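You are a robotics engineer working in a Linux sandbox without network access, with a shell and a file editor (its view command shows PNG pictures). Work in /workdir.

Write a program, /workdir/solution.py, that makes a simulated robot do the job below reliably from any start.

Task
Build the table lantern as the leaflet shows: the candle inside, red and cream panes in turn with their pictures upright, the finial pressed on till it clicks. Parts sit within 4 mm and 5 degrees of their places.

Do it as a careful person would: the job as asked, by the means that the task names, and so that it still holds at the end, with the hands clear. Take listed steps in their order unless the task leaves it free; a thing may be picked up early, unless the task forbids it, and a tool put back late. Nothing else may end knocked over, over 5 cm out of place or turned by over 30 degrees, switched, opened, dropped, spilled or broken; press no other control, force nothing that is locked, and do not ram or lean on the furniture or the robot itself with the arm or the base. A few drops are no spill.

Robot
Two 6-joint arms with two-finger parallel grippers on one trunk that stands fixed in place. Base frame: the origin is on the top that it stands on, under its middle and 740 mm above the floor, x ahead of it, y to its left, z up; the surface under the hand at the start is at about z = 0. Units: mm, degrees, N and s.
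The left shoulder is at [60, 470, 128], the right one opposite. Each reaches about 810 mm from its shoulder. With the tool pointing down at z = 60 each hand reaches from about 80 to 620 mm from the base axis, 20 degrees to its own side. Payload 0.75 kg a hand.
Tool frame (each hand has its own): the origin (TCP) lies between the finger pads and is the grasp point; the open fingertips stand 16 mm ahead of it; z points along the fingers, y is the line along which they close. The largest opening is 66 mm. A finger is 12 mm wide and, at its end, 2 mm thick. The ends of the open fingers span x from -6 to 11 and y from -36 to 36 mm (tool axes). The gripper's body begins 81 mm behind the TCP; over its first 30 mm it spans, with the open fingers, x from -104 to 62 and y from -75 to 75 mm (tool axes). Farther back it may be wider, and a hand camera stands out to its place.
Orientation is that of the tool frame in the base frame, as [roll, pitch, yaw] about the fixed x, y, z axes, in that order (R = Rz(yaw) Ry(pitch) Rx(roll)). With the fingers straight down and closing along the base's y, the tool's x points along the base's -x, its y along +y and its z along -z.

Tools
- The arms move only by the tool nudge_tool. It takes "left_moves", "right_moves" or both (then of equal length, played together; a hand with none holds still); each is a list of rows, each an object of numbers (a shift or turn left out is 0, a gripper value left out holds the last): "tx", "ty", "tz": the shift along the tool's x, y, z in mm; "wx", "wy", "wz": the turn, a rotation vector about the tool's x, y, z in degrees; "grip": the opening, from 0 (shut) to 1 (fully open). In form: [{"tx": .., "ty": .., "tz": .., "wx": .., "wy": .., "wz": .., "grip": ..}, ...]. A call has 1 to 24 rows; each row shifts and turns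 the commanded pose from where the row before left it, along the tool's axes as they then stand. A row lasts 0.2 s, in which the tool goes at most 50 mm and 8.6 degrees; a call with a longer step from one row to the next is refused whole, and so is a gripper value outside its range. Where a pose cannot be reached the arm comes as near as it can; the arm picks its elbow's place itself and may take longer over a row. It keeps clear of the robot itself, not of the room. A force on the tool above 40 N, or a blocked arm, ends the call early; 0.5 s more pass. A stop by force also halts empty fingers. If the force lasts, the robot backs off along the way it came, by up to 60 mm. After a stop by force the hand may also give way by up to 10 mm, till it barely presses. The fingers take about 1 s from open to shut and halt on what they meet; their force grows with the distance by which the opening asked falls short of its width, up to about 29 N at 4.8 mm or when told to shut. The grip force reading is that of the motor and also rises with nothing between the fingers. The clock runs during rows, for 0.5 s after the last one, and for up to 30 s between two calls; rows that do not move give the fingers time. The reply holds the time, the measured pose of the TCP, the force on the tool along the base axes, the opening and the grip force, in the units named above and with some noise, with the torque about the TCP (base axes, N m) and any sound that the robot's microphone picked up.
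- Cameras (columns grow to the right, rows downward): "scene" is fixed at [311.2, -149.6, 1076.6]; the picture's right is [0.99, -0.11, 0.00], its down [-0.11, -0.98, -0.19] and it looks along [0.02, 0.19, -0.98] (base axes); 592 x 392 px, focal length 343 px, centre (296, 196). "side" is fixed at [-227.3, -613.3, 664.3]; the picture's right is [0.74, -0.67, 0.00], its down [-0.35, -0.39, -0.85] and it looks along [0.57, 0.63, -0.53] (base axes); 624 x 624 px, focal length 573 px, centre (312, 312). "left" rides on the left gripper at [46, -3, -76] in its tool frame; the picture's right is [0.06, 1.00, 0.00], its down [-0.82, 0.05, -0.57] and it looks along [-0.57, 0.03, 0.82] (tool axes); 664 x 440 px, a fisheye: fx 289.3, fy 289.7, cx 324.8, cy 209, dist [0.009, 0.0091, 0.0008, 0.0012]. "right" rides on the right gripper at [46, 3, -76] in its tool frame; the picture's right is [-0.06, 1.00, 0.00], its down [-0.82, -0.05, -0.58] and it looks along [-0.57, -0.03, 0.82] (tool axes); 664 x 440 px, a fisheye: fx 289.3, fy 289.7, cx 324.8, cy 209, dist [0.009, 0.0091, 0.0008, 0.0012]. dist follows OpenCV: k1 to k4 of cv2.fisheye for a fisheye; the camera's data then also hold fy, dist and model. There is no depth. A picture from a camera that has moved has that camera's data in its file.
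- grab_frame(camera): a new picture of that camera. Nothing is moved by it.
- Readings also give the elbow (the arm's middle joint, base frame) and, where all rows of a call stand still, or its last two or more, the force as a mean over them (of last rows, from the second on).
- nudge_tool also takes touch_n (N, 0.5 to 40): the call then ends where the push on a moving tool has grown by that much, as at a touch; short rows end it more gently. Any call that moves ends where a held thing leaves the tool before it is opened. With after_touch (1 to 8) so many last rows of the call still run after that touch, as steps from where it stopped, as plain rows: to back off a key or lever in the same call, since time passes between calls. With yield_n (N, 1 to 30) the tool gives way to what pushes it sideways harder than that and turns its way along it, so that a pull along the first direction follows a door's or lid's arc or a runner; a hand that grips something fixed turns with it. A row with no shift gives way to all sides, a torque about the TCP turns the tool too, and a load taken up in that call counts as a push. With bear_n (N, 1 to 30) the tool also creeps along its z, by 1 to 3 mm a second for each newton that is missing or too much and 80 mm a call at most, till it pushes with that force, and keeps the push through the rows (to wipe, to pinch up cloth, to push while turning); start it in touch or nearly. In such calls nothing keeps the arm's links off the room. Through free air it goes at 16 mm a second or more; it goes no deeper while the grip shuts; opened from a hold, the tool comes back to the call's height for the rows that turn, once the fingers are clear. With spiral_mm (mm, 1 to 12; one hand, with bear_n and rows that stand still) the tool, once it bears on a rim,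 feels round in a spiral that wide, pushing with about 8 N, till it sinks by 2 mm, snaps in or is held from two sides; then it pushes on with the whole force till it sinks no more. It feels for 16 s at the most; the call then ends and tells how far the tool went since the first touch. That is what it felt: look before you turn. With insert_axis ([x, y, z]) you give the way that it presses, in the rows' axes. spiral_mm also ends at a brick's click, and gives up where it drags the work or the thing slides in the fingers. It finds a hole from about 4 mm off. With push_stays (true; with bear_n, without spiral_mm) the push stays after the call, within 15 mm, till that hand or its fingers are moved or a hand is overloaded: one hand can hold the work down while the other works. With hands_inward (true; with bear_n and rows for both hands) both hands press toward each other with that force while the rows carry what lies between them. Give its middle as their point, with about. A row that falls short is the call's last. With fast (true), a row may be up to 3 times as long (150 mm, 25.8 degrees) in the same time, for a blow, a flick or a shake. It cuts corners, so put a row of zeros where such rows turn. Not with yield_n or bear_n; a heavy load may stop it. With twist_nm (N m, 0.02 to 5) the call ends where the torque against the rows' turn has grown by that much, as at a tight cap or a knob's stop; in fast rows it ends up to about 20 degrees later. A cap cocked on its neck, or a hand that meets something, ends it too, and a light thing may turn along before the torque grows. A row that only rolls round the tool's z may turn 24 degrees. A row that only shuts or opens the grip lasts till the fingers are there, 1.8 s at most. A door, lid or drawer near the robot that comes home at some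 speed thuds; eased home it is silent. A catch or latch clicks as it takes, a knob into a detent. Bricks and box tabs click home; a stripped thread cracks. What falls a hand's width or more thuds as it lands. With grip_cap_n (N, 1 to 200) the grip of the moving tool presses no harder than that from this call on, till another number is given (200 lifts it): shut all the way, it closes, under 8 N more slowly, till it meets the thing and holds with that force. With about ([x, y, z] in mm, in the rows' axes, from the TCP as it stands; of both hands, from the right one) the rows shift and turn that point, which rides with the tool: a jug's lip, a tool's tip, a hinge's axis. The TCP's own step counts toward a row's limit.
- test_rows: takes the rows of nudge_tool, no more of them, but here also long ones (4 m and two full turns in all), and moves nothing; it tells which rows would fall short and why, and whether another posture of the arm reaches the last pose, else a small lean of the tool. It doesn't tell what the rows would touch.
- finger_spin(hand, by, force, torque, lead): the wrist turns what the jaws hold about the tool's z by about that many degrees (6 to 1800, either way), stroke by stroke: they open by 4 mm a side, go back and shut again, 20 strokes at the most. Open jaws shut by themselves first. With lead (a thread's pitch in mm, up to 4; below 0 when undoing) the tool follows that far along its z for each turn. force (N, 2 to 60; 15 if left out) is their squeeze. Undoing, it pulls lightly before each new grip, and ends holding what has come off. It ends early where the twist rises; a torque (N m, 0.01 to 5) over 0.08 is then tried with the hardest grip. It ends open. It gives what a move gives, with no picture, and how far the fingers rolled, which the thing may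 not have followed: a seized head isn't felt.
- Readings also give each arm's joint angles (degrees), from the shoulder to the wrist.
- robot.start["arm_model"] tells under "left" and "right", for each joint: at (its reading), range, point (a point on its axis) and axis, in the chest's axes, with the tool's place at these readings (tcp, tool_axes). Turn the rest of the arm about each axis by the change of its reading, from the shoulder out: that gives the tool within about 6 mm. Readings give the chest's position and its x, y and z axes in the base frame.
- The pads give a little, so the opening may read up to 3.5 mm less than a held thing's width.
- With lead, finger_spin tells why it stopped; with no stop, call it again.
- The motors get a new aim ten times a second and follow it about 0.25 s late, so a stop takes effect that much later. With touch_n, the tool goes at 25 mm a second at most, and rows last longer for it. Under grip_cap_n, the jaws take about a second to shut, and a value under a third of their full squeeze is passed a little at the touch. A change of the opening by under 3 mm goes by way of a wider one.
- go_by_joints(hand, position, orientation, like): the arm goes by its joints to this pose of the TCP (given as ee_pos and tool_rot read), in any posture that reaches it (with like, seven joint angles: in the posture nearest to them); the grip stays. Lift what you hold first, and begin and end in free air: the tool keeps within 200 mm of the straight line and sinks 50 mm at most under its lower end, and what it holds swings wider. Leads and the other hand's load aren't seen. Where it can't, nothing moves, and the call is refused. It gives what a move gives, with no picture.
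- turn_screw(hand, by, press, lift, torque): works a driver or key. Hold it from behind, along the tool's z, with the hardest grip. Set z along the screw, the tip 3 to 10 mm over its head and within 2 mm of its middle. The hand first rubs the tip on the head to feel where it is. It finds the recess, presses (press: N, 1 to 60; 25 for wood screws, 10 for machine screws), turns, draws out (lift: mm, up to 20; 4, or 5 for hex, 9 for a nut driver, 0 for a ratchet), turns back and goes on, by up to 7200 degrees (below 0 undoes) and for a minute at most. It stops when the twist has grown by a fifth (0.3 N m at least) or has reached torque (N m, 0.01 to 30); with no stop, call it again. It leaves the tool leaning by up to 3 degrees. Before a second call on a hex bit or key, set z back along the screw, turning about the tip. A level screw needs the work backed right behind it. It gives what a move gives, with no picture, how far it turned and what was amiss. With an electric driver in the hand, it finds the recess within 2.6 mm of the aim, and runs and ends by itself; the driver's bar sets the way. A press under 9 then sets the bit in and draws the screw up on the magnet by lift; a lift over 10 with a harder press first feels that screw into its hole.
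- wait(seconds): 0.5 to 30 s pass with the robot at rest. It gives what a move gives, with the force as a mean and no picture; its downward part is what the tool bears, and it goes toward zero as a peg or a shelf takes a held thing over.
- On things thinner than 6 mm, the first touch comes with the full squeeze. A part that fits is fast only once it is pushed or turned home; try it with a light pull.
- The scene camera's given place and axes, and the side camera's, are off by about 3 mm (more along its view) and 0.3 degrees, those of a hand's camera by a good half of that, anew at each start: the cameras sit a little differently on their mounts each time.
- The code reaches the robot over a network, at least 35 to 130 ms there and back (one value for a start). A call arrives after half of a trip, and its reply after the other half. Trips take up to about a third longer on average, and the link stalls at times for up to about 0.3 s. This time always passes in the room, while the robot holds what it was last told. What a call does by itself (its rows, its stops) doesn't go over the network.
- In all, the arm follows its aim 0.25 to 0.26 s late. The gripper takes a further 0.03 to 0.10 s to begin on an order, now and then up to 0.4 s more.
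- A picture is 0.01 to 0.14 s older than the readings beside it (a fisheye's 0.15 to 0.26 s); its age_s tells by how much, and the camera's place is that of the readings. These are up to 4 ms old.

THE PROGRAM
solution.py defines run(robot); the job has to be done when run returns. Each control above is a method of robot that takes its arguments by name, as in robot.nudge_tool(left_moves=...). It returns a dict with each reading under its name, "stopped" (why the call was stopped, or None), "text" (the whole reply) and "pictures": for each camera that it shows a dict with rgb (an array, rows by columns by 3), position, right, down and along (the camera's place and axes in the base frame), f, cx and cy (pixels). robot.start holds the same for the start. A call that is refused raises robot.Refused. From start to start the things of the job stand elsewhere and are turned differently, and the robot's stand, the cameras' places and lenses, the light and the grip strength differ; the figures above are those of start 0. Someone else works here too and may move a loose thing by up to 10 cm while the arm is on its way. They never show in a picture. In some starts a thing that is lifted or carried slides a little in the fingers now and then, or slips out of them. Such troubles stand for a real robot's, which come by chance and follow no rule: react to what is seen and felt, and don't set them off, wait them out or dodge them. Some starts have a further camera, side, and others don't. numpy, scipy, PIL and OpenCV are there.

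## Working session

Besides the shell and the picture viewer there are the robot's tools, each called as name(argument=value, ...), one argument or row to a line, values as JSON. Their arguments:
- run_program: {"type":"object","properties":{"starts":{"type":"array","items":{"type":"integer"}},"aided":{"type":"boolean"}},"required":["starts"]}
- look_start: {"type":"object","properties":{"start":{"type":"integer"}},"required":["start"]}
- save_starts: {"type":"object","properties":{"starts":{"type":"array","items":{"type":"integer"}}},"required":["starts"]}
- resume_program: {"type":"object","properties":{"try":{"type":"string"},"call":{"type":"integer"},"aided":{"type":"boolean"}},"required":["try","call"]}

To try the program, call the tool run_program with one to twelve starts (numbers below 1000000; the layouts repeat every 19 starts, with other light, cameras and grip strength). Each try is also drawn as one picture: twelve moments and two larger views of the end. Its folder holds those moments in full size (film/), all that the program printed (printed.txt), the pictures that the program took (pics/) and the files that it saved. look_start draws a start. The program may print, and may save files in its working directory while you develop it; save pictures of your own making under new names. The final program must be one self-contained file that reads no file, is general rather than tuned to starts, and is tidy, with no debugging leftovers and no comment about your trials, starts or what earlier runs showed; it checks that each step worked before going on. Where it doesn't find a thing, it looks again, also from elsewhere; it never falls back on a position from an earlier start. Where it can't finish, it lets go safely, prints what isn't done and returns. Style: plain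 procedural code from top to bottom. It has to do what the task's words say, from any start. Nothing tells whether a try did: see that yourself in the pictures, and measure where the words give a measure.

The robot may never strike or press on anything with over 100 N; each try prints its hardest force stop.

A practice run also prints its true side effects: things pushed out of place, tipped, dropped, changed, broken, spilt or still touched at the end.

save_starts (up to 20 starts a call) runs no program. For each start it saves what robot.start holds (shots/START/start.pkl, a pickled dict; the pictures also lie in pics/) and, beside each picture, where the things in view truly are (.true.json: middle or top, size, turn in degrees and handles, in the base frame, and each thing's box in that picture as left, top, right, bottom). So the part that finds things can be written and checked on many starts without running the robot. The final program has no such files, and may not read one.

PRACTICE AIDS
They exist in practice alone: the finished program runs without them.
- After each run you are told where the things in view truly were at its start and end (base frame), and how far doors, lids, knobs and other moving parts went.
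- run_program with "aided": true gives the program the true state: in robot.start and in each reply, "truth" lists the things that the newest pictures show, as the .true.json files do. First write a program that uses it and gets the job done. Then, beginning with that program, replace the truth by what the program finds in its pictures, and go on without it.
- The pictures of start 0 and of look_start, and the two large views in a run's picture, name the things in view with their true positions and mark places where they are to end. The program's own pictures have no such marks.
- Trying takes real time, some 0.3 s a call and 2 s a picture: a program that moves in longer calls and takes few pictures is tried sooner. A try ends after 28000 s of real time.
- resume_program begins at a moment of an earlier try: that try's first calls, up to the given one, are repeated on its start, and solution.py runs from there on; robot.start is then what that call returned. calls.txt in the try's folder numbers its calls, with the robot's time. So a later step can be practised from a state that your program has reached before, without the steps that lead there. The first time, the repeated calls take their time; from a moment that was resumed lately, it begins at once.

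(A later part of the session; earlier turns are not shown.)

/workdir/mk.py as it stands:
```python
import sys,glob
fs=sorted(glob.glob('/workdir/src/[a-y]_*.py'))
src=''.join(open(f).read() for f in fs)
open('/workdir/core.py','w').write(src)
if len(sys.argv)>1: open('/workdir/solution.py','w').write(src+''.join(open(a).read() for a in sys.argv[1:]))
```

```bash
cd /workdir && python3 mk.py && sed -n 1,700p core.py
```

```text
"""Builds the table lantern: candle, red panes, cream panes, posts, roof, finial.

Poses are 4 x 4 matrices in mm; small motions are 6-vectors of a shift (mm) and a
rotation vector (degrees). A part's own frame has its origin in the middle of its foot.
"""
from itertools import islice

import cv2
import numpy as np
from scipy import ndimage
from scipy.spatial import ConvexHull
from scipy.spatial.transform import Rotation

inv = np.linalg.inv
norm = np.linalg.norm
DEG = np.pi / 180


class Trouble(Exception):
    """A step went wrong."""


# ---------------------------------------------------------------- poses

def pose(shift=(0, 0, 0), turn=(0, 0, 0)):
    T = np.eye(4)
    T[:3, :3] = cv2.Rodrigues(np.array(turn, float) * DEG)[0]
    T[:3, 3] = shift
    return T


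def flat(x, y, z=0.0, yaw=0.0):
    return pose((x, y, z), (0, 0, yaw))


def from_axes(axes, origin):
    u, _, v = np.linalg.svd(np.array(axes, float).T)
    T = pose(origin)
    T[:3, :3] = u @ v
    return T


def turn_of(R):
    return Rotation.from_matrix(R[:3, :3]).as_rotvec(degrees=True)


def motion(T):
    return np.r_[T[:3, 3], turn_of(T)]


def gap(A, B):
    """The shift and turn, in base axes, that take pose B to pose A."""
    return np.r_[A[:3, 3] - B[:3, 3], turn_of(A[:3, :3] @ B[:3, :3].T)]


def moved(T, d):
    """Pose T shifted and turned about its own origin by d, in base axes."""
    out = pose(T[:3, 3] + d[:3], d[3:])
    out[:3, :3] = out[:3, :3] @ T[:3, :3]
    return out


def raised(T, dz):
    return pose((0, 0, dz)) @ T


def backed(T, distance, slant):
    """The tool's pose T drawn back: straight up or, if slant, along the fingers."""
    return T @ pose((0, 0, -distance)) if slant else raised(T, distance)


def turned(T, yaw):
    return T @ flat(0, 0, 0, yaw)


def apply(T, points):
    return np.asarray(points, float) @ T[:3, :3].T + T[:3, 3]


def yaw_of(T):
    return np.arctan2(T[1, 0], T[0, 0]) / DEG


def bearing_of(vector):
    return np.arctan2(vector[1], vector[0]) / DEG


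def lean_of(T):
    return np.arccos(np.clip(T[2, 2], -1, 1)) / DEG


def wrap(angle, period=360.0):
    return (angle + period / 2) % period - period / 2


def ring(radius, z, count=6, first=0.0):
    a = (first + np.arange(count) * 360.0 / count) * DEG
    return np.c_[radius * np.cos(a), radius * np.sin(a), np.full(count, float(z))]


def box(x0, x1, y0, y1, z0, z1):
    return np.array([(x, y, z) for x in (x0, x1) for y in (y0, y1) for z in (z0, z1)], float)


def solid(corners):
    """The planes (normal, offset) of a convex body."""
    return np.unique(ConvexHull(corners).equations.round(5), axis=0)


def hidden(eye, points, bodies):
    """Which points have one of the bodies, each (planes, pose), between them and the eye."""
    out = np.zeros(len(points), bool)
    for planes, T in bodies:
        planes = planes @ inv(T)
        start = planes[:, :3] @ eye + planes[:, 3]
        rate = (points - eye) @ planes[:, :3].T
        t = -start / np.where(np.abs(rate) < 1e-9, 1e-9, rate)
        enter = np.where(rate < 0, t, 0).max(1)
        leave = np.where(rate >= 0, t, 1).min(1)
        out |= (enter < leave) & (enter < 1)
    return out


# ---------------------------------------------------------------- cameras

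GAMMA = 2.2


def make_view(picture):
    """A picture with its lens and its camera's pose as given."""
    light = cv2.GaussianBlur((np.asarray(picture['rgb'], np.float32) / 255) ** GAMMA, (0, 0), 0.6)
    view = dict(T=from_axes([picture['right'], picture['down'], picture['along']], picture['position']),
                f=np.array([picture['f'], picture.get('fy', picture['f'])], float),
                centre=np.array([picture['cx'], picture['cy']], float),
                fisheye=picture.get('model') == 'fisheye', dist=np.array(picture.get('dist', [0.0] * 4), float),
                light=light, rgb=255 * light ** (1 / GAMMA), blocks=[])
    return view


def bent(view, angle):
    k, a2 = view['dist'], angle * angle
    return 1 + a2 * (k[0] + a2 * (k[1] + a2 * (k[2] + a2 * k[3])))


def project(view, points):
    X = (points - view['T'][:3, 3]) @ view['T'][:3, :3]
    if view['fisheye']:
        r = np.hypot(X[..., 0], X[..., 1]) + 1e-9
        angle = np.arctan2(r, X[..., 2])
        scale = angle * bent(view, angle) / r
    else:
        scale = 1 / np.maximum(X[..., 2], 1e-3)
    return X[..., :2] * scale[..., None] * view['f'] + view['centre']


def rays(view, pixels):
    xy = (np.asarray(pixels, float) - view['centre']) / view['f']
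    r = norm(xy, axis=-1) + 1e-9
    angle = r if view['fisheye'] else np.arctan(r)
    if view['fisheye']:
        for _ in range(6):
            angle = r / bent(view, angle)
    d = np.concatenate([xy * (np.sin(angle) / r)[..., None], np.cos(angle)[..., None]], -1)
    return d @ view['T'][:3, :3].T


def on_level(view, pixels, z):
    d = rays(view, pixels)
    return view['T'][:3, 3] + d * ((z - view['T'][2, 3]) / np.minimum(d[..., 2], -1e-3))[..., None]


def in_picture(view, pixels, margin=4):
    rows, columns = view['rgb'].shape[:2]
    inside = ((pixels > margin) & (pixels < (columns - 1 - margin, rows - 1 - margin))).all(-1)
    if view['fisheye']:
        inside &= norm(pixels - view['centre'], axis=-1) < 0.49 * columns - margin
    return inside


def in_sight(view, points, bodies=()):
    return in_picture(view, project(view, points)) & ~hidden(view['T'][:3, 3], points, view['blocks'] + list(bodies))


def sample(image, pixels):
    shape = pixels.shape[:-1]
    grid = pixels.reshape(-1, 2).astype(np.float32)
    grid = np.concatenate([grid, np.zeros((-len(grid) % 1000 or 1000, 2), np.float32)]).reshape(-1, 1000, 2)
    values = cv2.remap(image, grid, None, cv2.INTER_LINEAR, borderMode=cv2.BORDER_REPLICATE)
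    return values.reshape((-1,) + image.shape[2:])[:int(np.prod(shape))].reshape(shape + image.shape[2:])


# ---------------------------------------------------------------- fitting outlines to pictures
# An outline is a function of the eye's place in the part's frame. It gives the visible edges as
# rows of nine numbers: a point, the edge's direction there, and a direction towards its darker
# side (zero where either side may be the darker).

def edge_line(a, b, dark=(0, 0, 0), step=2.5, trim=1.5):
    a, b = np.array(a, float), np.array(b, float)
    length = norm(b - a)
    count = max(1, int(round((length - 2 * trim) / step)) + 1)
    at = np.linspace(trim, length - trim, count) if count > 1 else np.array([length / 2])
    along = (b - a) / length
    return np.c_[a + at[:, None] * along, np.tile(np.r_[along, dark], (count, 1))]


def edge_circle(radius, z, count, dark=0.0):
    """dark is 1 where the outside is the darker, -1 where the inside is."""
    out = ring(1, 0, count)
    return np.c_[ring(radius, z, count), ring(1, 0, count, 90), dark * out]


def placed_edges(T, edges):
    R = T[:3, :3].T
    return np.c_[apply(T, edges[:, :3]), edges[:, 3:6] @ R, edges[:, 6:9] @ R]


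def visible_edges(view, outline, T, bodies):
    edges = outline(apply(inv(T), view['T'][:3, 3]))
    return edges[in_sight(view, apply(T, edges[:, :3]), bodies)]


def drawn_edges(view, edges, T):
    """Pixels of the edges, their normals in the picture, and the sign of the step in brightness."""
    edges = placed_edges(T, edges)
    pixels = project(view, edges[:, :3])
    along = project(view, edges[:, :3] + 0.2 * edges[:, 3:6]) - pixels
    normal = np.c_[-along[:, 1], along[:, 0]] / (norm(along, axis=1)[:, None] + 1e-9)
    dark = project(view, edges[:, :3] + 0.2 * edges[:, 6:9]) - pixels
    return pixels, normal, -np.sign((dark * normal).sum(1).round(6))


def edge_profiles(view, pixels, normal, sign, reach):
    """How clear an edge there is at each half pixel along the normals, from 0 to 1."""
    offsets = np.arange(-2 * np.ceil(reach) - 2, 2 * np.ceil(reach) + 3) / 2
    across = np.c_[normal[:, 1], -normal[:, 0]]
    line = pixels[:, None] + offsets[None, :, None] * normal[:, None]
    light = sum(sample(view['light'], line + k * across[:, None]) for k in (-1, 0, 1)) / 3
    step = light[:, 2:] - light[:, :-2]
    size = np.where(sign[:, None] * step.sum(2) < 0, 0.0, norm(step, axis=2))
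    colour = 255 * light ** (1 / GAMMA)
    contrast = norm(colour[:, 2:] - colour[:, :-2], axis=2)
    level = 3.0 + 0.07 * colour[:, 1:-1].mean(2)
    return offsets[1:-1], size, contrast ** 2 / (contrast ** 2 + level ** 2)


def nearest_edges(view, pixels, normal, sign, reach):
    """Offset along the normal and clearness of the best edge within reach of each pixel."""
    offsets, size, clear = edge_profiles(view, pixels, normal, sign, reach)
    peak = (size[:, 1:-1] >= size[:, :-2]) & (size[:, 1:-1] > size[:, 2:])
    worth = peak * clear[:, 1:-1] * np.exp(-0.5 * (offsets[1:-1] / (0.8 * reach)) ** 2)
    k, rows = worth.argmax(1) + 1, np.arange(len(pixels))
    a, b, c = size[rows, k - 1], size[rows, k], size[rows, k + 1]
    fine = np.clip(0.5 * (c - a) / np.maximum(2 * b - a - c, 1e-6), -0.5, 0.5)
    found = worth.max(1) > 0
    return offsets[k] + 0.5 * fine, np.where(found & (clear[rows, k] > 0.25), clear[rows, k], 0.0)


def pixel_rates(view, edges, T, normal):
    """How far each edge moves along its normal for each of six small motions of the part."""
    points = apply(T, edges[:, :3])
    here = project(view, points)
    slope = np.stack([((project(view, points + 0.1 * e) - here) * normal).sum(1) / 0.1 for e in np.eye(3)], 1)
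    return np.c_[slope, np.cross(points - T[:3, 3], slope) * DEG]


def ridge_maps(view):
    """For each of twelve directions, how clear an edge across it each pixel has, plain and signed."""
    if 'ridges' not in view:
        rgb = cv2.GaussianBlur(view['rgb'], (0, 0), 0.5)
        gx, gy = cv2.Sobel(rgb, -1, 1, 0, scale=0.125), cv2.Sobel(rgb, -1, 0, 1, scale=0.125)
        xx, xy, yy = (gx * gx).sum(2), (gx * gy).sum(2), (gy * gy).sum(2)
        level = (4.0 + 0.08 * rgb.mean(2)) ** 2
        plain, rising, falling = [], [], []
        for a in np.arange(12) * 15 * DEG:
            c, s = np.float32(np.cos(a)), np.float32(np.sin(a))
            across = c * c * xx + 2 * c * s * xy + s * s * yy
            clear = np.maximum(across - 2 * (xx + yy - across), 0) / (xx + yy + level)
            up = c * gx.sum(2) + s * gy.sum(2) > 0
            plain.append(clear)
            rising.append(clear * up)
            falling.append(clear * ~up)
        view['ridges'] = np.array([falling, plain, rising], np.float32)
    return view['ridges']


def edge_scores(view, pixels, normal, sign):
    """Mean clearness of edges for many tries at once; pixels is tries by edges by 2."""
    maps = ridge_maps(view)
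    k = np.round(np.arctan2(normal[:, 1], normal[:, 0]) / DEG / 15).astype(int) % 24
    kind = (np.where(k < 12, sign, -sign) + 1).astype(int)
    column = np.clip(pixels[..., 0] + 0.5, 0, maps.shape[3] - 1).astype(int)
    row = np.clip(pixels[..., 1] + 0.5, 0, maps.shape[2] - 1).astype(int)
    return maps[kind, k % 12, row, column].mean(-1)


def rough_poses(view, outline, T, spread, bodies, keep=4, tries=6000):
    """The best few of many poses around T. The columns of spread are motions of one sigma."""
    edges = visible_edges(view, outline, T, bodies)
    if len(edges) < 12:
        return [T]
    edges = edges[np.linspace(0, len(edges) - 1, min(len(edges), 160)).astype(int)]
    pixels, normal, sign = drawn_edges(view, edges, T)
    rate = np.stack([pixel_rates(view, edges, T, np.tile(e, (len(edges), 1))) @ spread for e in np.eye(2)], 1)
    sizes, axes = np.linalg.eigh(np.einsum('nak,nal->kl', rate, rate) / len(edges))
    finer = axes * np.minimum(1, 1.5 / np.sqrt(np.maximum(sizes, 1e-9)))
    random = np.random.default_rng(0)
    z = random.standard_normal((tries, spread.shape[1])) * 1.2
    z[0] = 0
    for width in (2.0, 1.0, 0.5, 0.0):
        score = edge_scores(view, pixels + np.einsum('nak,tk->tna', rate, z), normal, sign)
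        z = z[np.argsort(-(score - 0.004 * (z * z).sum(1)))]
        if width:
            z = np.r_[z[:60], np.repeat(z[:60], 25, 0) + width * random.standard_normal((1500, len(sizes))) @ finer.T]
    best = []
    for candidate in z[:600]:
        if all(norm(rate @ (candidate - other), axis=1).mean() > 2.5 for other in best):
            best.append(candidate)
            if len(best) == keep:
                break
    return [moved(T, spread @ b) for b in best]


def refine(views, outline, T, prior, spread, bodies, reaches=(3.5, 2.5, 1.8, 1.5)):
    """Pulls the outline onto the pictures' edges. Gives the pose, the share of edges met and more."""
    z = np.linalg.lstsq(spread, gap(T, prior), rcond=None)[0]
    result = dict(T=T, share=0.0, count=0, score=0.0, spread=spread)
    for reach in reaches:
        rates, offsets, clear = [], [], []
        for view in views:
            edges = visible_edges(view, outline, T, bodies)
            if len(edges):
                pixels, normal, sign = drawn_edges(view, edges, T)
                offset, clearness = nearest_edges(view, pixels, normal, sign, reach)
                rates.append(pixel_rates(view, edges, T, normal) @ spread)
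                offsets.append(offset)
                clear.append(clearness)
        if sum(map(len, offsets)) < 8:
            return result
        rates, offsets, clear = np.concatenate(rates), np.concatenate(offsets), np.concatenate(clear)
        step = np.zeros(len(z))
        for cut in (1.3 * reach, reach, 0.8 * reach):
            weight = clear * np.maximum(1 - ((offsets - rates @ step) / cut) ** 2, 0) ** 2
            knowledge = (rates.T * weight) @ rates + np.eye(len(z))
            step = np.linalg.solve(knowledge, (rates.T * weight) @ offsets - z)
        z = z + step
        T = moved(prior, spread @ z)
    met = clear * np.exp(-0.5 * ((offsets - rates @ step) / 0.7) ** 2)
    return dict(T=T, share=(met > 0.25).mean(), count=len(met), score=met.mean() - 0.004 * z @ z,
                spread=spread @ np.linalg.cholesky(inv(knowledge)))


def fit(views, outline, T, spread, bodies=(), search=True):
    """The pose near T at which the outline best meets the pictures' edges."""
    starts = [T] + (rough_poses(views[0], outline, T, spread, bodies) if search else [])
    return max((refine(views, outline, start, T, spread, bodies) for start in starts), key=lambda r: r['score'])


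def spread_of(shift, turn, T=None, about=None):
    """Motions of one sigma of the part at T: shifts along the base axes, turns about a point."""
    spread = np.diag(np.r_[np.broadcast_to(shift, 3), np.broadcast_to(turn, 3)].astype(float))
    if about is not None:
        spread[:3, 3:] = np.cross(spread[3:, 3:].T * DEG, T[:3, 3] - about).T
    return spread


# ---------------------------------------------------------------- the parts' shapes

DECK = 26.0
PLINTH_RADIUS, FLANGE_RADIUS, FLANGE_TOP = 82.0, 88.0, 8.0
HOLE_RING, HOLE_RADIUS, WELL_RADIUS = 66.0, 4.9, 20.0
SLOT_RING, SLOT_HALF_LENGTH, SLOT_HALF_WIDTH = 57.13, 25.6, 3.1
FLOOR = 10.0

FINGER = [solid([(9, -0.7, 17.5), (-3, -0.7, 17.5), (9, 3, 17.5), (-3, 3, 17.5),
< truncated lines 375-381 >
...r piece in FINGER]


def cavity_rims():
    """The rims of the slots, the holes and the well, each with a test for being inside it."""
    rims = []
    a, b = SLOT_HALF_WIDTH, SLOT_HALF_LENGTH
    slot = np.concatenate([edge_line((s * a, -b, 0), (s * a, b, 0), (-s, 0, 0)) for s in (1, -1)]
                          + [edge_line((-a, s * b, 0), (a, s * b, 0), (0, -s, 0), 1.2) for s in (1, -1)])
    for k in range(6):
        rims.append((flat(0, 0, DECK, 30 + 60 * k) @ flat(SLOT_RING, 0), slot,
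                     lambda p: np.minimum(a - np.abs(p[:, 0]), b - np.abs(p[:, 1]))))
        rims.append((flat(0, 0, DECK, 60 * k) @ flat(HOLE_RING, 0), edge_circle(HOLE_RADIUS, 0, 14, -1),
                     lambda p: HOLE_RADIUS - norm(p[:, :2], axis=1)))
    rims.append((flat(0, 0, DECK), edge_circle(WELL_RADIUS, 0, 40, -1), lambda p: WELL_RADIUS - norm(p[:, :2], axis=1)))
    return rims


def prism_edges(radius, z, dark=0.0):
    corners = ring(radius, z)
    return np.concatenate([edge_line(corners[k], corners[(k + 1) % 6], dark * ring(1, 0, 6, 30)[k], 3.5, 3) for k in range(6)])


RIMS = cavity_rims()
DECK_EDGES = prism_edges(PLINTH_RADIUS, DECK)
FOOT_EDGES = prism_edges(FLANGE_RADIUS, 0)


def plinth_outline(eye):
    """Rims count where a broad band of dark wall lies next to them."""
    edges = []
    clear = 0.009 * norm(eye - (0, 0, DECK))
    for T, rim, inside in RIMS:
        seen_from = apply(inv(T), eye)
        wall = np.ones(len(rim), bool)
        for depth in (0.15, clear):
            p = rim[:, :3] + depth * rim[:, 6:9]
            wall &= inside(p + (p - seen_from) * (DECK - FLOOR) / max(seen_from[2], 1.0)) < 0
        edges.append(placed_edges(T, rim[wall]))
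    outward = np.cross(DECK_EDGES[:, 3:6], (0, 0, 1))
    slope = ((eye - DECK_EDGES[:, :3]) * outward).sum(1) / max(eye[2] - DECK, 1.0)
    flange = (FLANGE_RADIUS - PLINTH_RADIUS) * 0.866 + slope * (DECK - FLANGE_TOP)
    edges.append(DECK_EDGES[(flange < 0) | (slope * (DECK - FLANGE_TOP) > clear)])
    return np.concatenate(edges)


def turned_outline(profile, creases=(), dark=0.0, step=2.0):
    """The outline of a round part with this profile of (radius, height), from the foot up."""
    profile = np.array([(0, profile[0][1])] + list(profile) + [(0, profile[-1][1])], float)
    runs = np.diff(profile, axis=0)
    normals = np.c_[runs[:, 1], -runs[:, 0]] / norm(runs, axis=1)[:, None]
    bodies = [(solid(np.r_[ring(max(r0 - 0.2, 0.1), z0 + 0.1, 20), ring(max(r1 - 0.2, 0.1), z1 - 0.1, 20)]), np.eye(4))
              for (r0, z0), (r1, z1) in zip(profile, profile[1:]) if z1 - z0 > 0.5]

    def outline(eye):
        edges = []
        bearing, distance = np.arctan2(eye[1], eye[0]), np.hypot(eye[0], eye[1]) + 1e-6
        for k in range(1, len(runs)):
            (r, z), (nr, nz) = profile[k], normals[k]
            if normals[k - 1, 0] * nz - normals[k - 1, 1] * nr > 0.05 and r > 2:
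                circle = edge_circle(r, z, int(max(16, 7 * r / step)))
                out = np.cross(circle[:, 3:6], (0, 0, 1))
                facing = [((eye - circle[:, :3]) * (n[0] * out + (0, 0, n[1]))).sum(1) > 0 for n in normals[k - 1:k + 1]]
                rim = facing[0] != facing[1]
                circle[rim, 6:9] = dark * (normals[k - 1, 0] * out[rim] + (0, 0, normals[k - 1, 1])
                                           + nr * out[rim] + (0, 0, nz))
                edges.append(circle[rim | (facing[0] & facing[1] & (z in creases))])
            cosine = (r * nr + (z - eye[2]) * nz) / (distance * max(nr, 1e-6))
            if abs(cosine) < 1 and norm(runs[k]) > 3:
                for a in bearing + np.arccos(cosine) * np.array([1, -1]):
                    out = np.array([np.cos(a), np.sin(a), 0])
                    edges.append(edge_line(r * out + (0, 0, z), profile[k + 1, 0] * out + (0, 0, profile[k + 1, 1]),
                                           dark * out, max(1.5 * step, norm(runs[k]) / 16), 1.0))
        edges = np.concatenate(edges)
        return edges[~hidden(eye, edges[:, :3], bodies)]

    return outline


def box_edges(corners, step):
    """The twelve edges of a box, each with the normals of the two faces that meet there."""
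    middle, edges = corners.mean(0), []
    for i, a in enumerate(corners):
        for axis, bit in enumerate((4, 2, 1)):
            if not i & bit:
                faces = np.delete(np.diag(np.sign(a - middle)), axis, 0)
                edges.append((edge_line(a, corners[i | bit], -faces.sum(0), step, 1.0), faces))
    return edges


PANE_HEIGHT, PANE_HALF_WIDTH, PANE_HALF_THICKNESS = 112.9, 24.65, 2.4
PICTURE_HALF_WIDTH, PICTURE_FOOT, PICTURE_TOP = 20.9, 15.9, 108.35
PANE_CORNERS = box(-PANE_HALF_THICKNESS, PANE_HALF_THICKNESS, -PANE_HALF_WIDTH, PANE_HALF_WIDTH, 0, PANE_HEIGHT)
PANE_EDGES = box_edges(PANE_CORNERS, 2.0)


def pane_outline(eye):
    edges = [line for line, faces in PANE_EDGES if ((faces @ (eye - line[0, :3])) > 0).sum() == 1]
    x, y = np.sign(eye[0]) * PANE_HALF_THICKNESS, PICTURE_HALF_WIDTH
    if abs(eye[0]) > 0.08 * norm(eye):
        edges += [edge_line((x, s * y, PICTURE_FOOT), (x, s * y, PICTURE_TOP), (0, s, 0), 3.0) for s in (1, -1)]
        edges += [edge_line((x, -y, z), (x, y, z), (0, 0, s), 1.5) for z, s in ((PICTURE_FOOT, -1), (PICTURE_TOP, 1))]
    return np.concatenate(edges)


POST_HEIGHT, PEG = 124.0, 12.0
POST_PROFILE = [(2.6, 0), (4.3, 4), (4.3, PEG), (6.5, PEG), (6.5, POST_HEIGHT - PEG), (4.3, POST_HEIGHT - PEG),
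                (4.3, POST_HEIGHT - 4), (2.6, POST_HEIGHT)]
CANDLE_PROFILE = [(19, 0), (19, 56), (17.8, 57.5), (1.5, 57.5), (3.9, 64.6), (0.5, 75)]
FINIAL_PROFILE = [(12.8, 0), (12.8, 15), (10.5, 15.1), (5, 20), (8.9, 24.5), (8.9, 28), (0.6, 39)]
KNOB_PROFILE = [(17, 44), (17, 58), (2.6, 58), (2.6, 70), (1.5, 71)]
POST_BANDS = np.concatenate([edge_circle(6.5, z, count) + np.r_[np.zeros(8), -1] for z, count in ((26.5, 30), (99.5, 30))])
plain_post_outline = turned_outline(POST_PROFILE, creases=(POST_HEIGHT,), dark=-1.0, step=1.0)
candle_outline = turned_outline(CANDLE_PROFILE)
finial_outline = turned_outline(FINIAL_PROFILE, creases=(15, 28), step=1.2)
knob_outline = turned_outline(KNOB_PROFILE, creases=(58,))


def post_outline(eye):
    facing = ((eye - POST_BANDS[:, :3])[:, :2] * POST_BANDS[:, :2]).sum(1) > 0.3 * 6.5 * norm(eye[:2])
    return np.r_[plain_post_outline(eye), POST_BANDS[facing]]


EAVE_RADIUS, EAVE_FOOT, EAVE_TOP, KNOB_TOP, PIN_TOP = 96.0, 14.0, 18.0, 58.0, 71.0
RIB_RADIUS, RIB_COURSE = 1.7, [(96, 19.1), (55.3, 27.0), (24, 41.7)]
RIB_LINES = np.concatenate([edge_line(a, b, step=3.5, trim=4) for foot, head in zip(RIB_COURSE, RIB_COURSE[1:])
                            for a, b in zip(ring(*foot), ring(*head))])
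EAVE_EDGES = prism_edges(EAVE_RADIUS, EAVE_FOOT), prism_edges(EAVE_RADIUS, EAVE_TOP)
ROOF_COVER = [(solid(corners), np.eye(4)) for corners in (
    np.r_[ring(95, 14), ring(95, 17), ring(55, 25)], np.r_[ring(55, 25), ring(24, 39.5)], np.r_[ring(19, 44, 12), ring(19, 60, 12)])]


def roof_outline(eye):
    low, high = EAVE_EDGES
    outside = ((eye - high[:, :3]) * np.cross(high[:, 3:6], (0, 0, 1))).sum(1) > 0
    side = np.cross(RIB_LINES[:, 3:6], eye - RIB_LINES[:, :3])
    side /= norm(side, axis=1)[:, None]
    edges = np.concatenate([high[~outside], low[outside]]
                           + [np.c_[RIB_LINES[:, :3] + s * RIB_RADIUS * side, RIB_LINES[:, 3:6], -s * side] for s in (1, -1)])
    return np.r_[edges[~hidden(eye, edges[:, :3], ROOF_COVER)], knob_outline(eye)]


BAR_TOP, BAR_HALF_LENGTH = 19.0, 130.0
BARS = [(-105.0, 14.0), (0.0, 12.2), (90.0, 12.2)]
BAR_EDGES = [edge for x, half in BARS
             for edge in box_edges(box(x - half, x + half, -BAR_HALF_LENGTH, BAR_HALF_LENGTH, 5, BAR_TOP), 4.0)]
BAR_BODIES = [solid(box(x - half + 0.5, x + half - 0.5, -129.5, 129.5, 4, BAR_TOP - 0.3)) for x, half in BARS]


def rack_outline(eye):
    edges = []
    for line, faces in BAR_EDGES:
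        if faces[1, 2] > 0:
            side = faces[0] @ (eye - line[0, :3]) / norm(eye - line[:, :3], axis=1) ** 2
            edges.append(np.c_[line[:, :6], np.outer(side > 0, faces[0])][(side < 0) | (side > 6e-4)])
    return np.concatenate(edges)


# ---------------------------------------------------------------- the arms' kinematics

JOINTS = [0, 1, 3, 4, 5, 6]


def make_chain(start, side):
    model = start['arm_model'][side]
    chest = from_axes(start['chest axes'], start['chest position'])
    axes = np.array(model['axis'], float)[JOINTS] @ chest[:3, :3].T
    return dict(axes=axes / norm(axes, axis=1)[:, None], points=apply(chest, np.array(model['point'])[JOINTS]),
                at=np.array(model['at'], float)[JOINTS], range=np.array(model['range'], float)[JOINTS],
                tool=chest @ from_axes(model['tool_axes'], model['tcp']))


def links(chain, q):
    """The tool's pose, and the joints' axes and points, at the joint angles q."""
    T, axes, points = np.eye(4), np.empty((6, 3)), np.empty((6, 3))
    for j in range(6):
        axes[j], points[j] = T[:3, :3] @ chain['axes'][j], T[:3, :3] @ chain['points'][j] + T[:3, 3]
        step = pose(turn=chain['axes'][j] * (q[j] - chain['at'][j]))
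        step[:3, 3] = chain['points'][j] - step[:3, :3] @ chain['points'][j]
        T = T @ step
    return T @ chain['tool'], axes, points


def forward(chain, q):
    return links(chain, q)[0]


def joint_rates(chain, q, point=None):
    """The tool's pose, and the motion of a point on it for a degree of each joint."""
    T, axes, points = links(chain, q)
    point = T[:3, 3] if point is None else point
    return T, np.r_[np.cross(axes, point - points).T * DEG, axes.T]


def solve(chain, T, q):
    """The joint angles near q that put the tool at T, or None."""
    q = np.array(q, float)
    for _ in range(30):
        here, rates = joint_rates(chain, q)
        miss = gap(T, here)
        if np.abs(miss).max() < 2e-3:
            return q
        step = np.linalg.solve(rates.T @ rates + 1e-4 * np.eye(6), rates.T @ miss)
        q += step / max(1, np.abs(step).max() / 20)
    return None


def grip_pose(position, yaw, pitch=0.0):
    """The tool pointing down, its camera behind it as seen along yaw, its tip pitched ahead."""
    return flat(*position, yaw) @ pose(turn=(0, 180 - pitch, 0))


def rows_between(A, B):
    """Rows from pose A to pose B, rounded as the robot rounds them, each with the pose at which it ends."""
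    whole, start, rows = gap(B, A), A, []
    count = int(max(1, np.ceil(norm(whole[:3]) / 48), np.ceil(norm(whole[3:]) / 8.4)))
    for k in range(count):
        step = motion(inv(A) @ moved(start, whole * (k + 1) / count))
        step = np.r_[step[:3].round(1), step[3:].round(2)]
        A = A @ pose(step[:3], step[3:])
        rows.append((dict(zip(('tx', 'ty', 'tz', 'wx', 'wy', 'wz'), map(float, step))), A))
    return rows


def read_pose(reply, side):
    T = pose(reply[side + '_ee_pos'])
    T[:3, :3] = Rotation.from_euler('xyz', reply[side + '_tool_rot'], degrees=True).as_matrix()
    return T


# ---------------------------------------------------------------- where the hands truly are
# The joints' readings, the arms' feet and the hand cameras' mounts are all a little off. These
# errors are estimated together with the places of the large things, from every picture of them.

SIDES, LARGE = ('left', 'right'), ('plinth', 'rack', 'roof')
ERRORS = {'left': slice(0, 18), 'right': slice(18, 36), 'plinth': slice(36, 39), 'rack': slice(39, 42), 'roof': slice(42, 45)}
ARM_DOUBT = [1.0, 0.7, 0.7, 2.2, 2.2, 2.5] + [1.3] * 3 + [0.2] * 3 + [1.5] * 3 + [0.3] * 3


def make_world(robot):
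    world = dict(robot=robot, x=np.zeros(45), P=np.diag(np.array(ARM_DOUBT * 2 + [100.0] * 9) ** 2),
                 rest=dict.fromkeys(LARGE, np.eye(4)), known=set(), parts=[], tray=None, leaflet=None, sounds='')
    world['drags left'] = 6
    for side in SIDES:
        tool = read_pose(robot.start, side)
        lens = dict(make_view(robot.start['pictures'][side]), side=side)
        world[side] = dict(chain=make_chain(robot.start, side), aim=tool, way=np.zeros(6), calibrated=False,
                           lens=lens, camera=inv(tool) @ lens['T'],
                           lag=np.array([[-0.2, -1.0, -0.45, -0.6, -0.3, -0.2], [0.2, 0.1, 0.45, 0.6, 0.3, 0.2]]))
    take_reply(world, robot.start)
    return world


def take_reply(world, reply):
    world['reply'] = reply
    world['sounds'] += str(reply.get('heard', ''))
    for side in SIDES:
        arm, tool = world[side], read_pose(reply, side)
        angles = np.array(reply[side + '_joint angles'], float)[JOINTS]
        exact = solve(arm['chain'], tool, angles)
        arm['q'] = exact if exact is not None and np.abs(exact - angles).max() < 1.5 else angles
        arm['opening'] = reply[side + '_width']


def foot_error(world, side, x):
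    foot = pose(world[side]['chain']['points'][0])
    return foot @ pose(x[12:15], x[15:18]) @ inv(foot)


def tool_pose(world, side, q=None, x=None):
    x = (world['x'] if x is None else x)[ERRORS[side]]
    q = world[side]['q'] if q is None else q
    return foot_error(world, side, x) @ forward(world[side]['chain'], q + x[:6])


def camera_mount(world, side, x=None):
    x = (world['x'] if x is None else x)[ERRORS[side]]
    return world[side]['camera'] @ pose(x[6:9], x[9:12])


def joints_for(world, side, T, near):
    """The joint readings at which the tool truly stands at T, or None."""
    x = world['x'][ERRORS[side]]
    q = solve(world[side]['chain'], inv(foot_error(world, side, x)) @ T, near + x[:6])
    return None if q is None else q - x[:6]


def thing_pose(world, name, x=None):
    a, b, yaw = (world['x'] if x is None else x)[ERRORS[name]]
    return flat(a, b, 0, yaw) @ world['rest'][name]


def set_thing(world, name, T, shift, turn):
    k = ERRORS[name]
    world['x'][k] = T[0, 3], T[1, 3], yaw_of(T)
    world['rest'][name] = inv(flat(*T[:2, 3], 0, yaw_of(T))) @ T
    world['P'][k, :] = world['P'][:, k] = 0
    world['P'][k, k] = np.diag([shift, shift, turn]) ** 2
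    world['known'].add(name)


def loosen(world, name, shift, turn):
    """Allows for a thing having been nudged."""
    world['P'][ERRORS[name], ERRORS[name]] += np.diag([shift, shift, turn]) ** 2


def error_rates(world, view, point, x, name=None):
    """How a thing at the point seems to move in a hand's picture with each of the errors."""
    side = view['side']
    rates = np.zeros((6, len(x)))
    camera = tool_pose(world, side, view['q'], x) @ camera_mount(world, side, x)
    foot = pose(world[side]['chain']['points'][0])
    rigid = [np.block([[T[:3, :3], np.cross(T[:3, :3].T * DEG, point - T[:3, 3]).T], [np.zeros((3, 3)), T[:3, :3]]])
             for T in (camera, foot)]
    rates[:, ERRORS[side]] = -np.hstack([joint_rates(world[side]['chain'], view['q'] + x[ERRORS[side]][:6], point)[1]] + rigid)
    if name:
        rates[[0, 1, 5], np.arange(len(x))[ERRORS[name]]] = 1
    return rates
```

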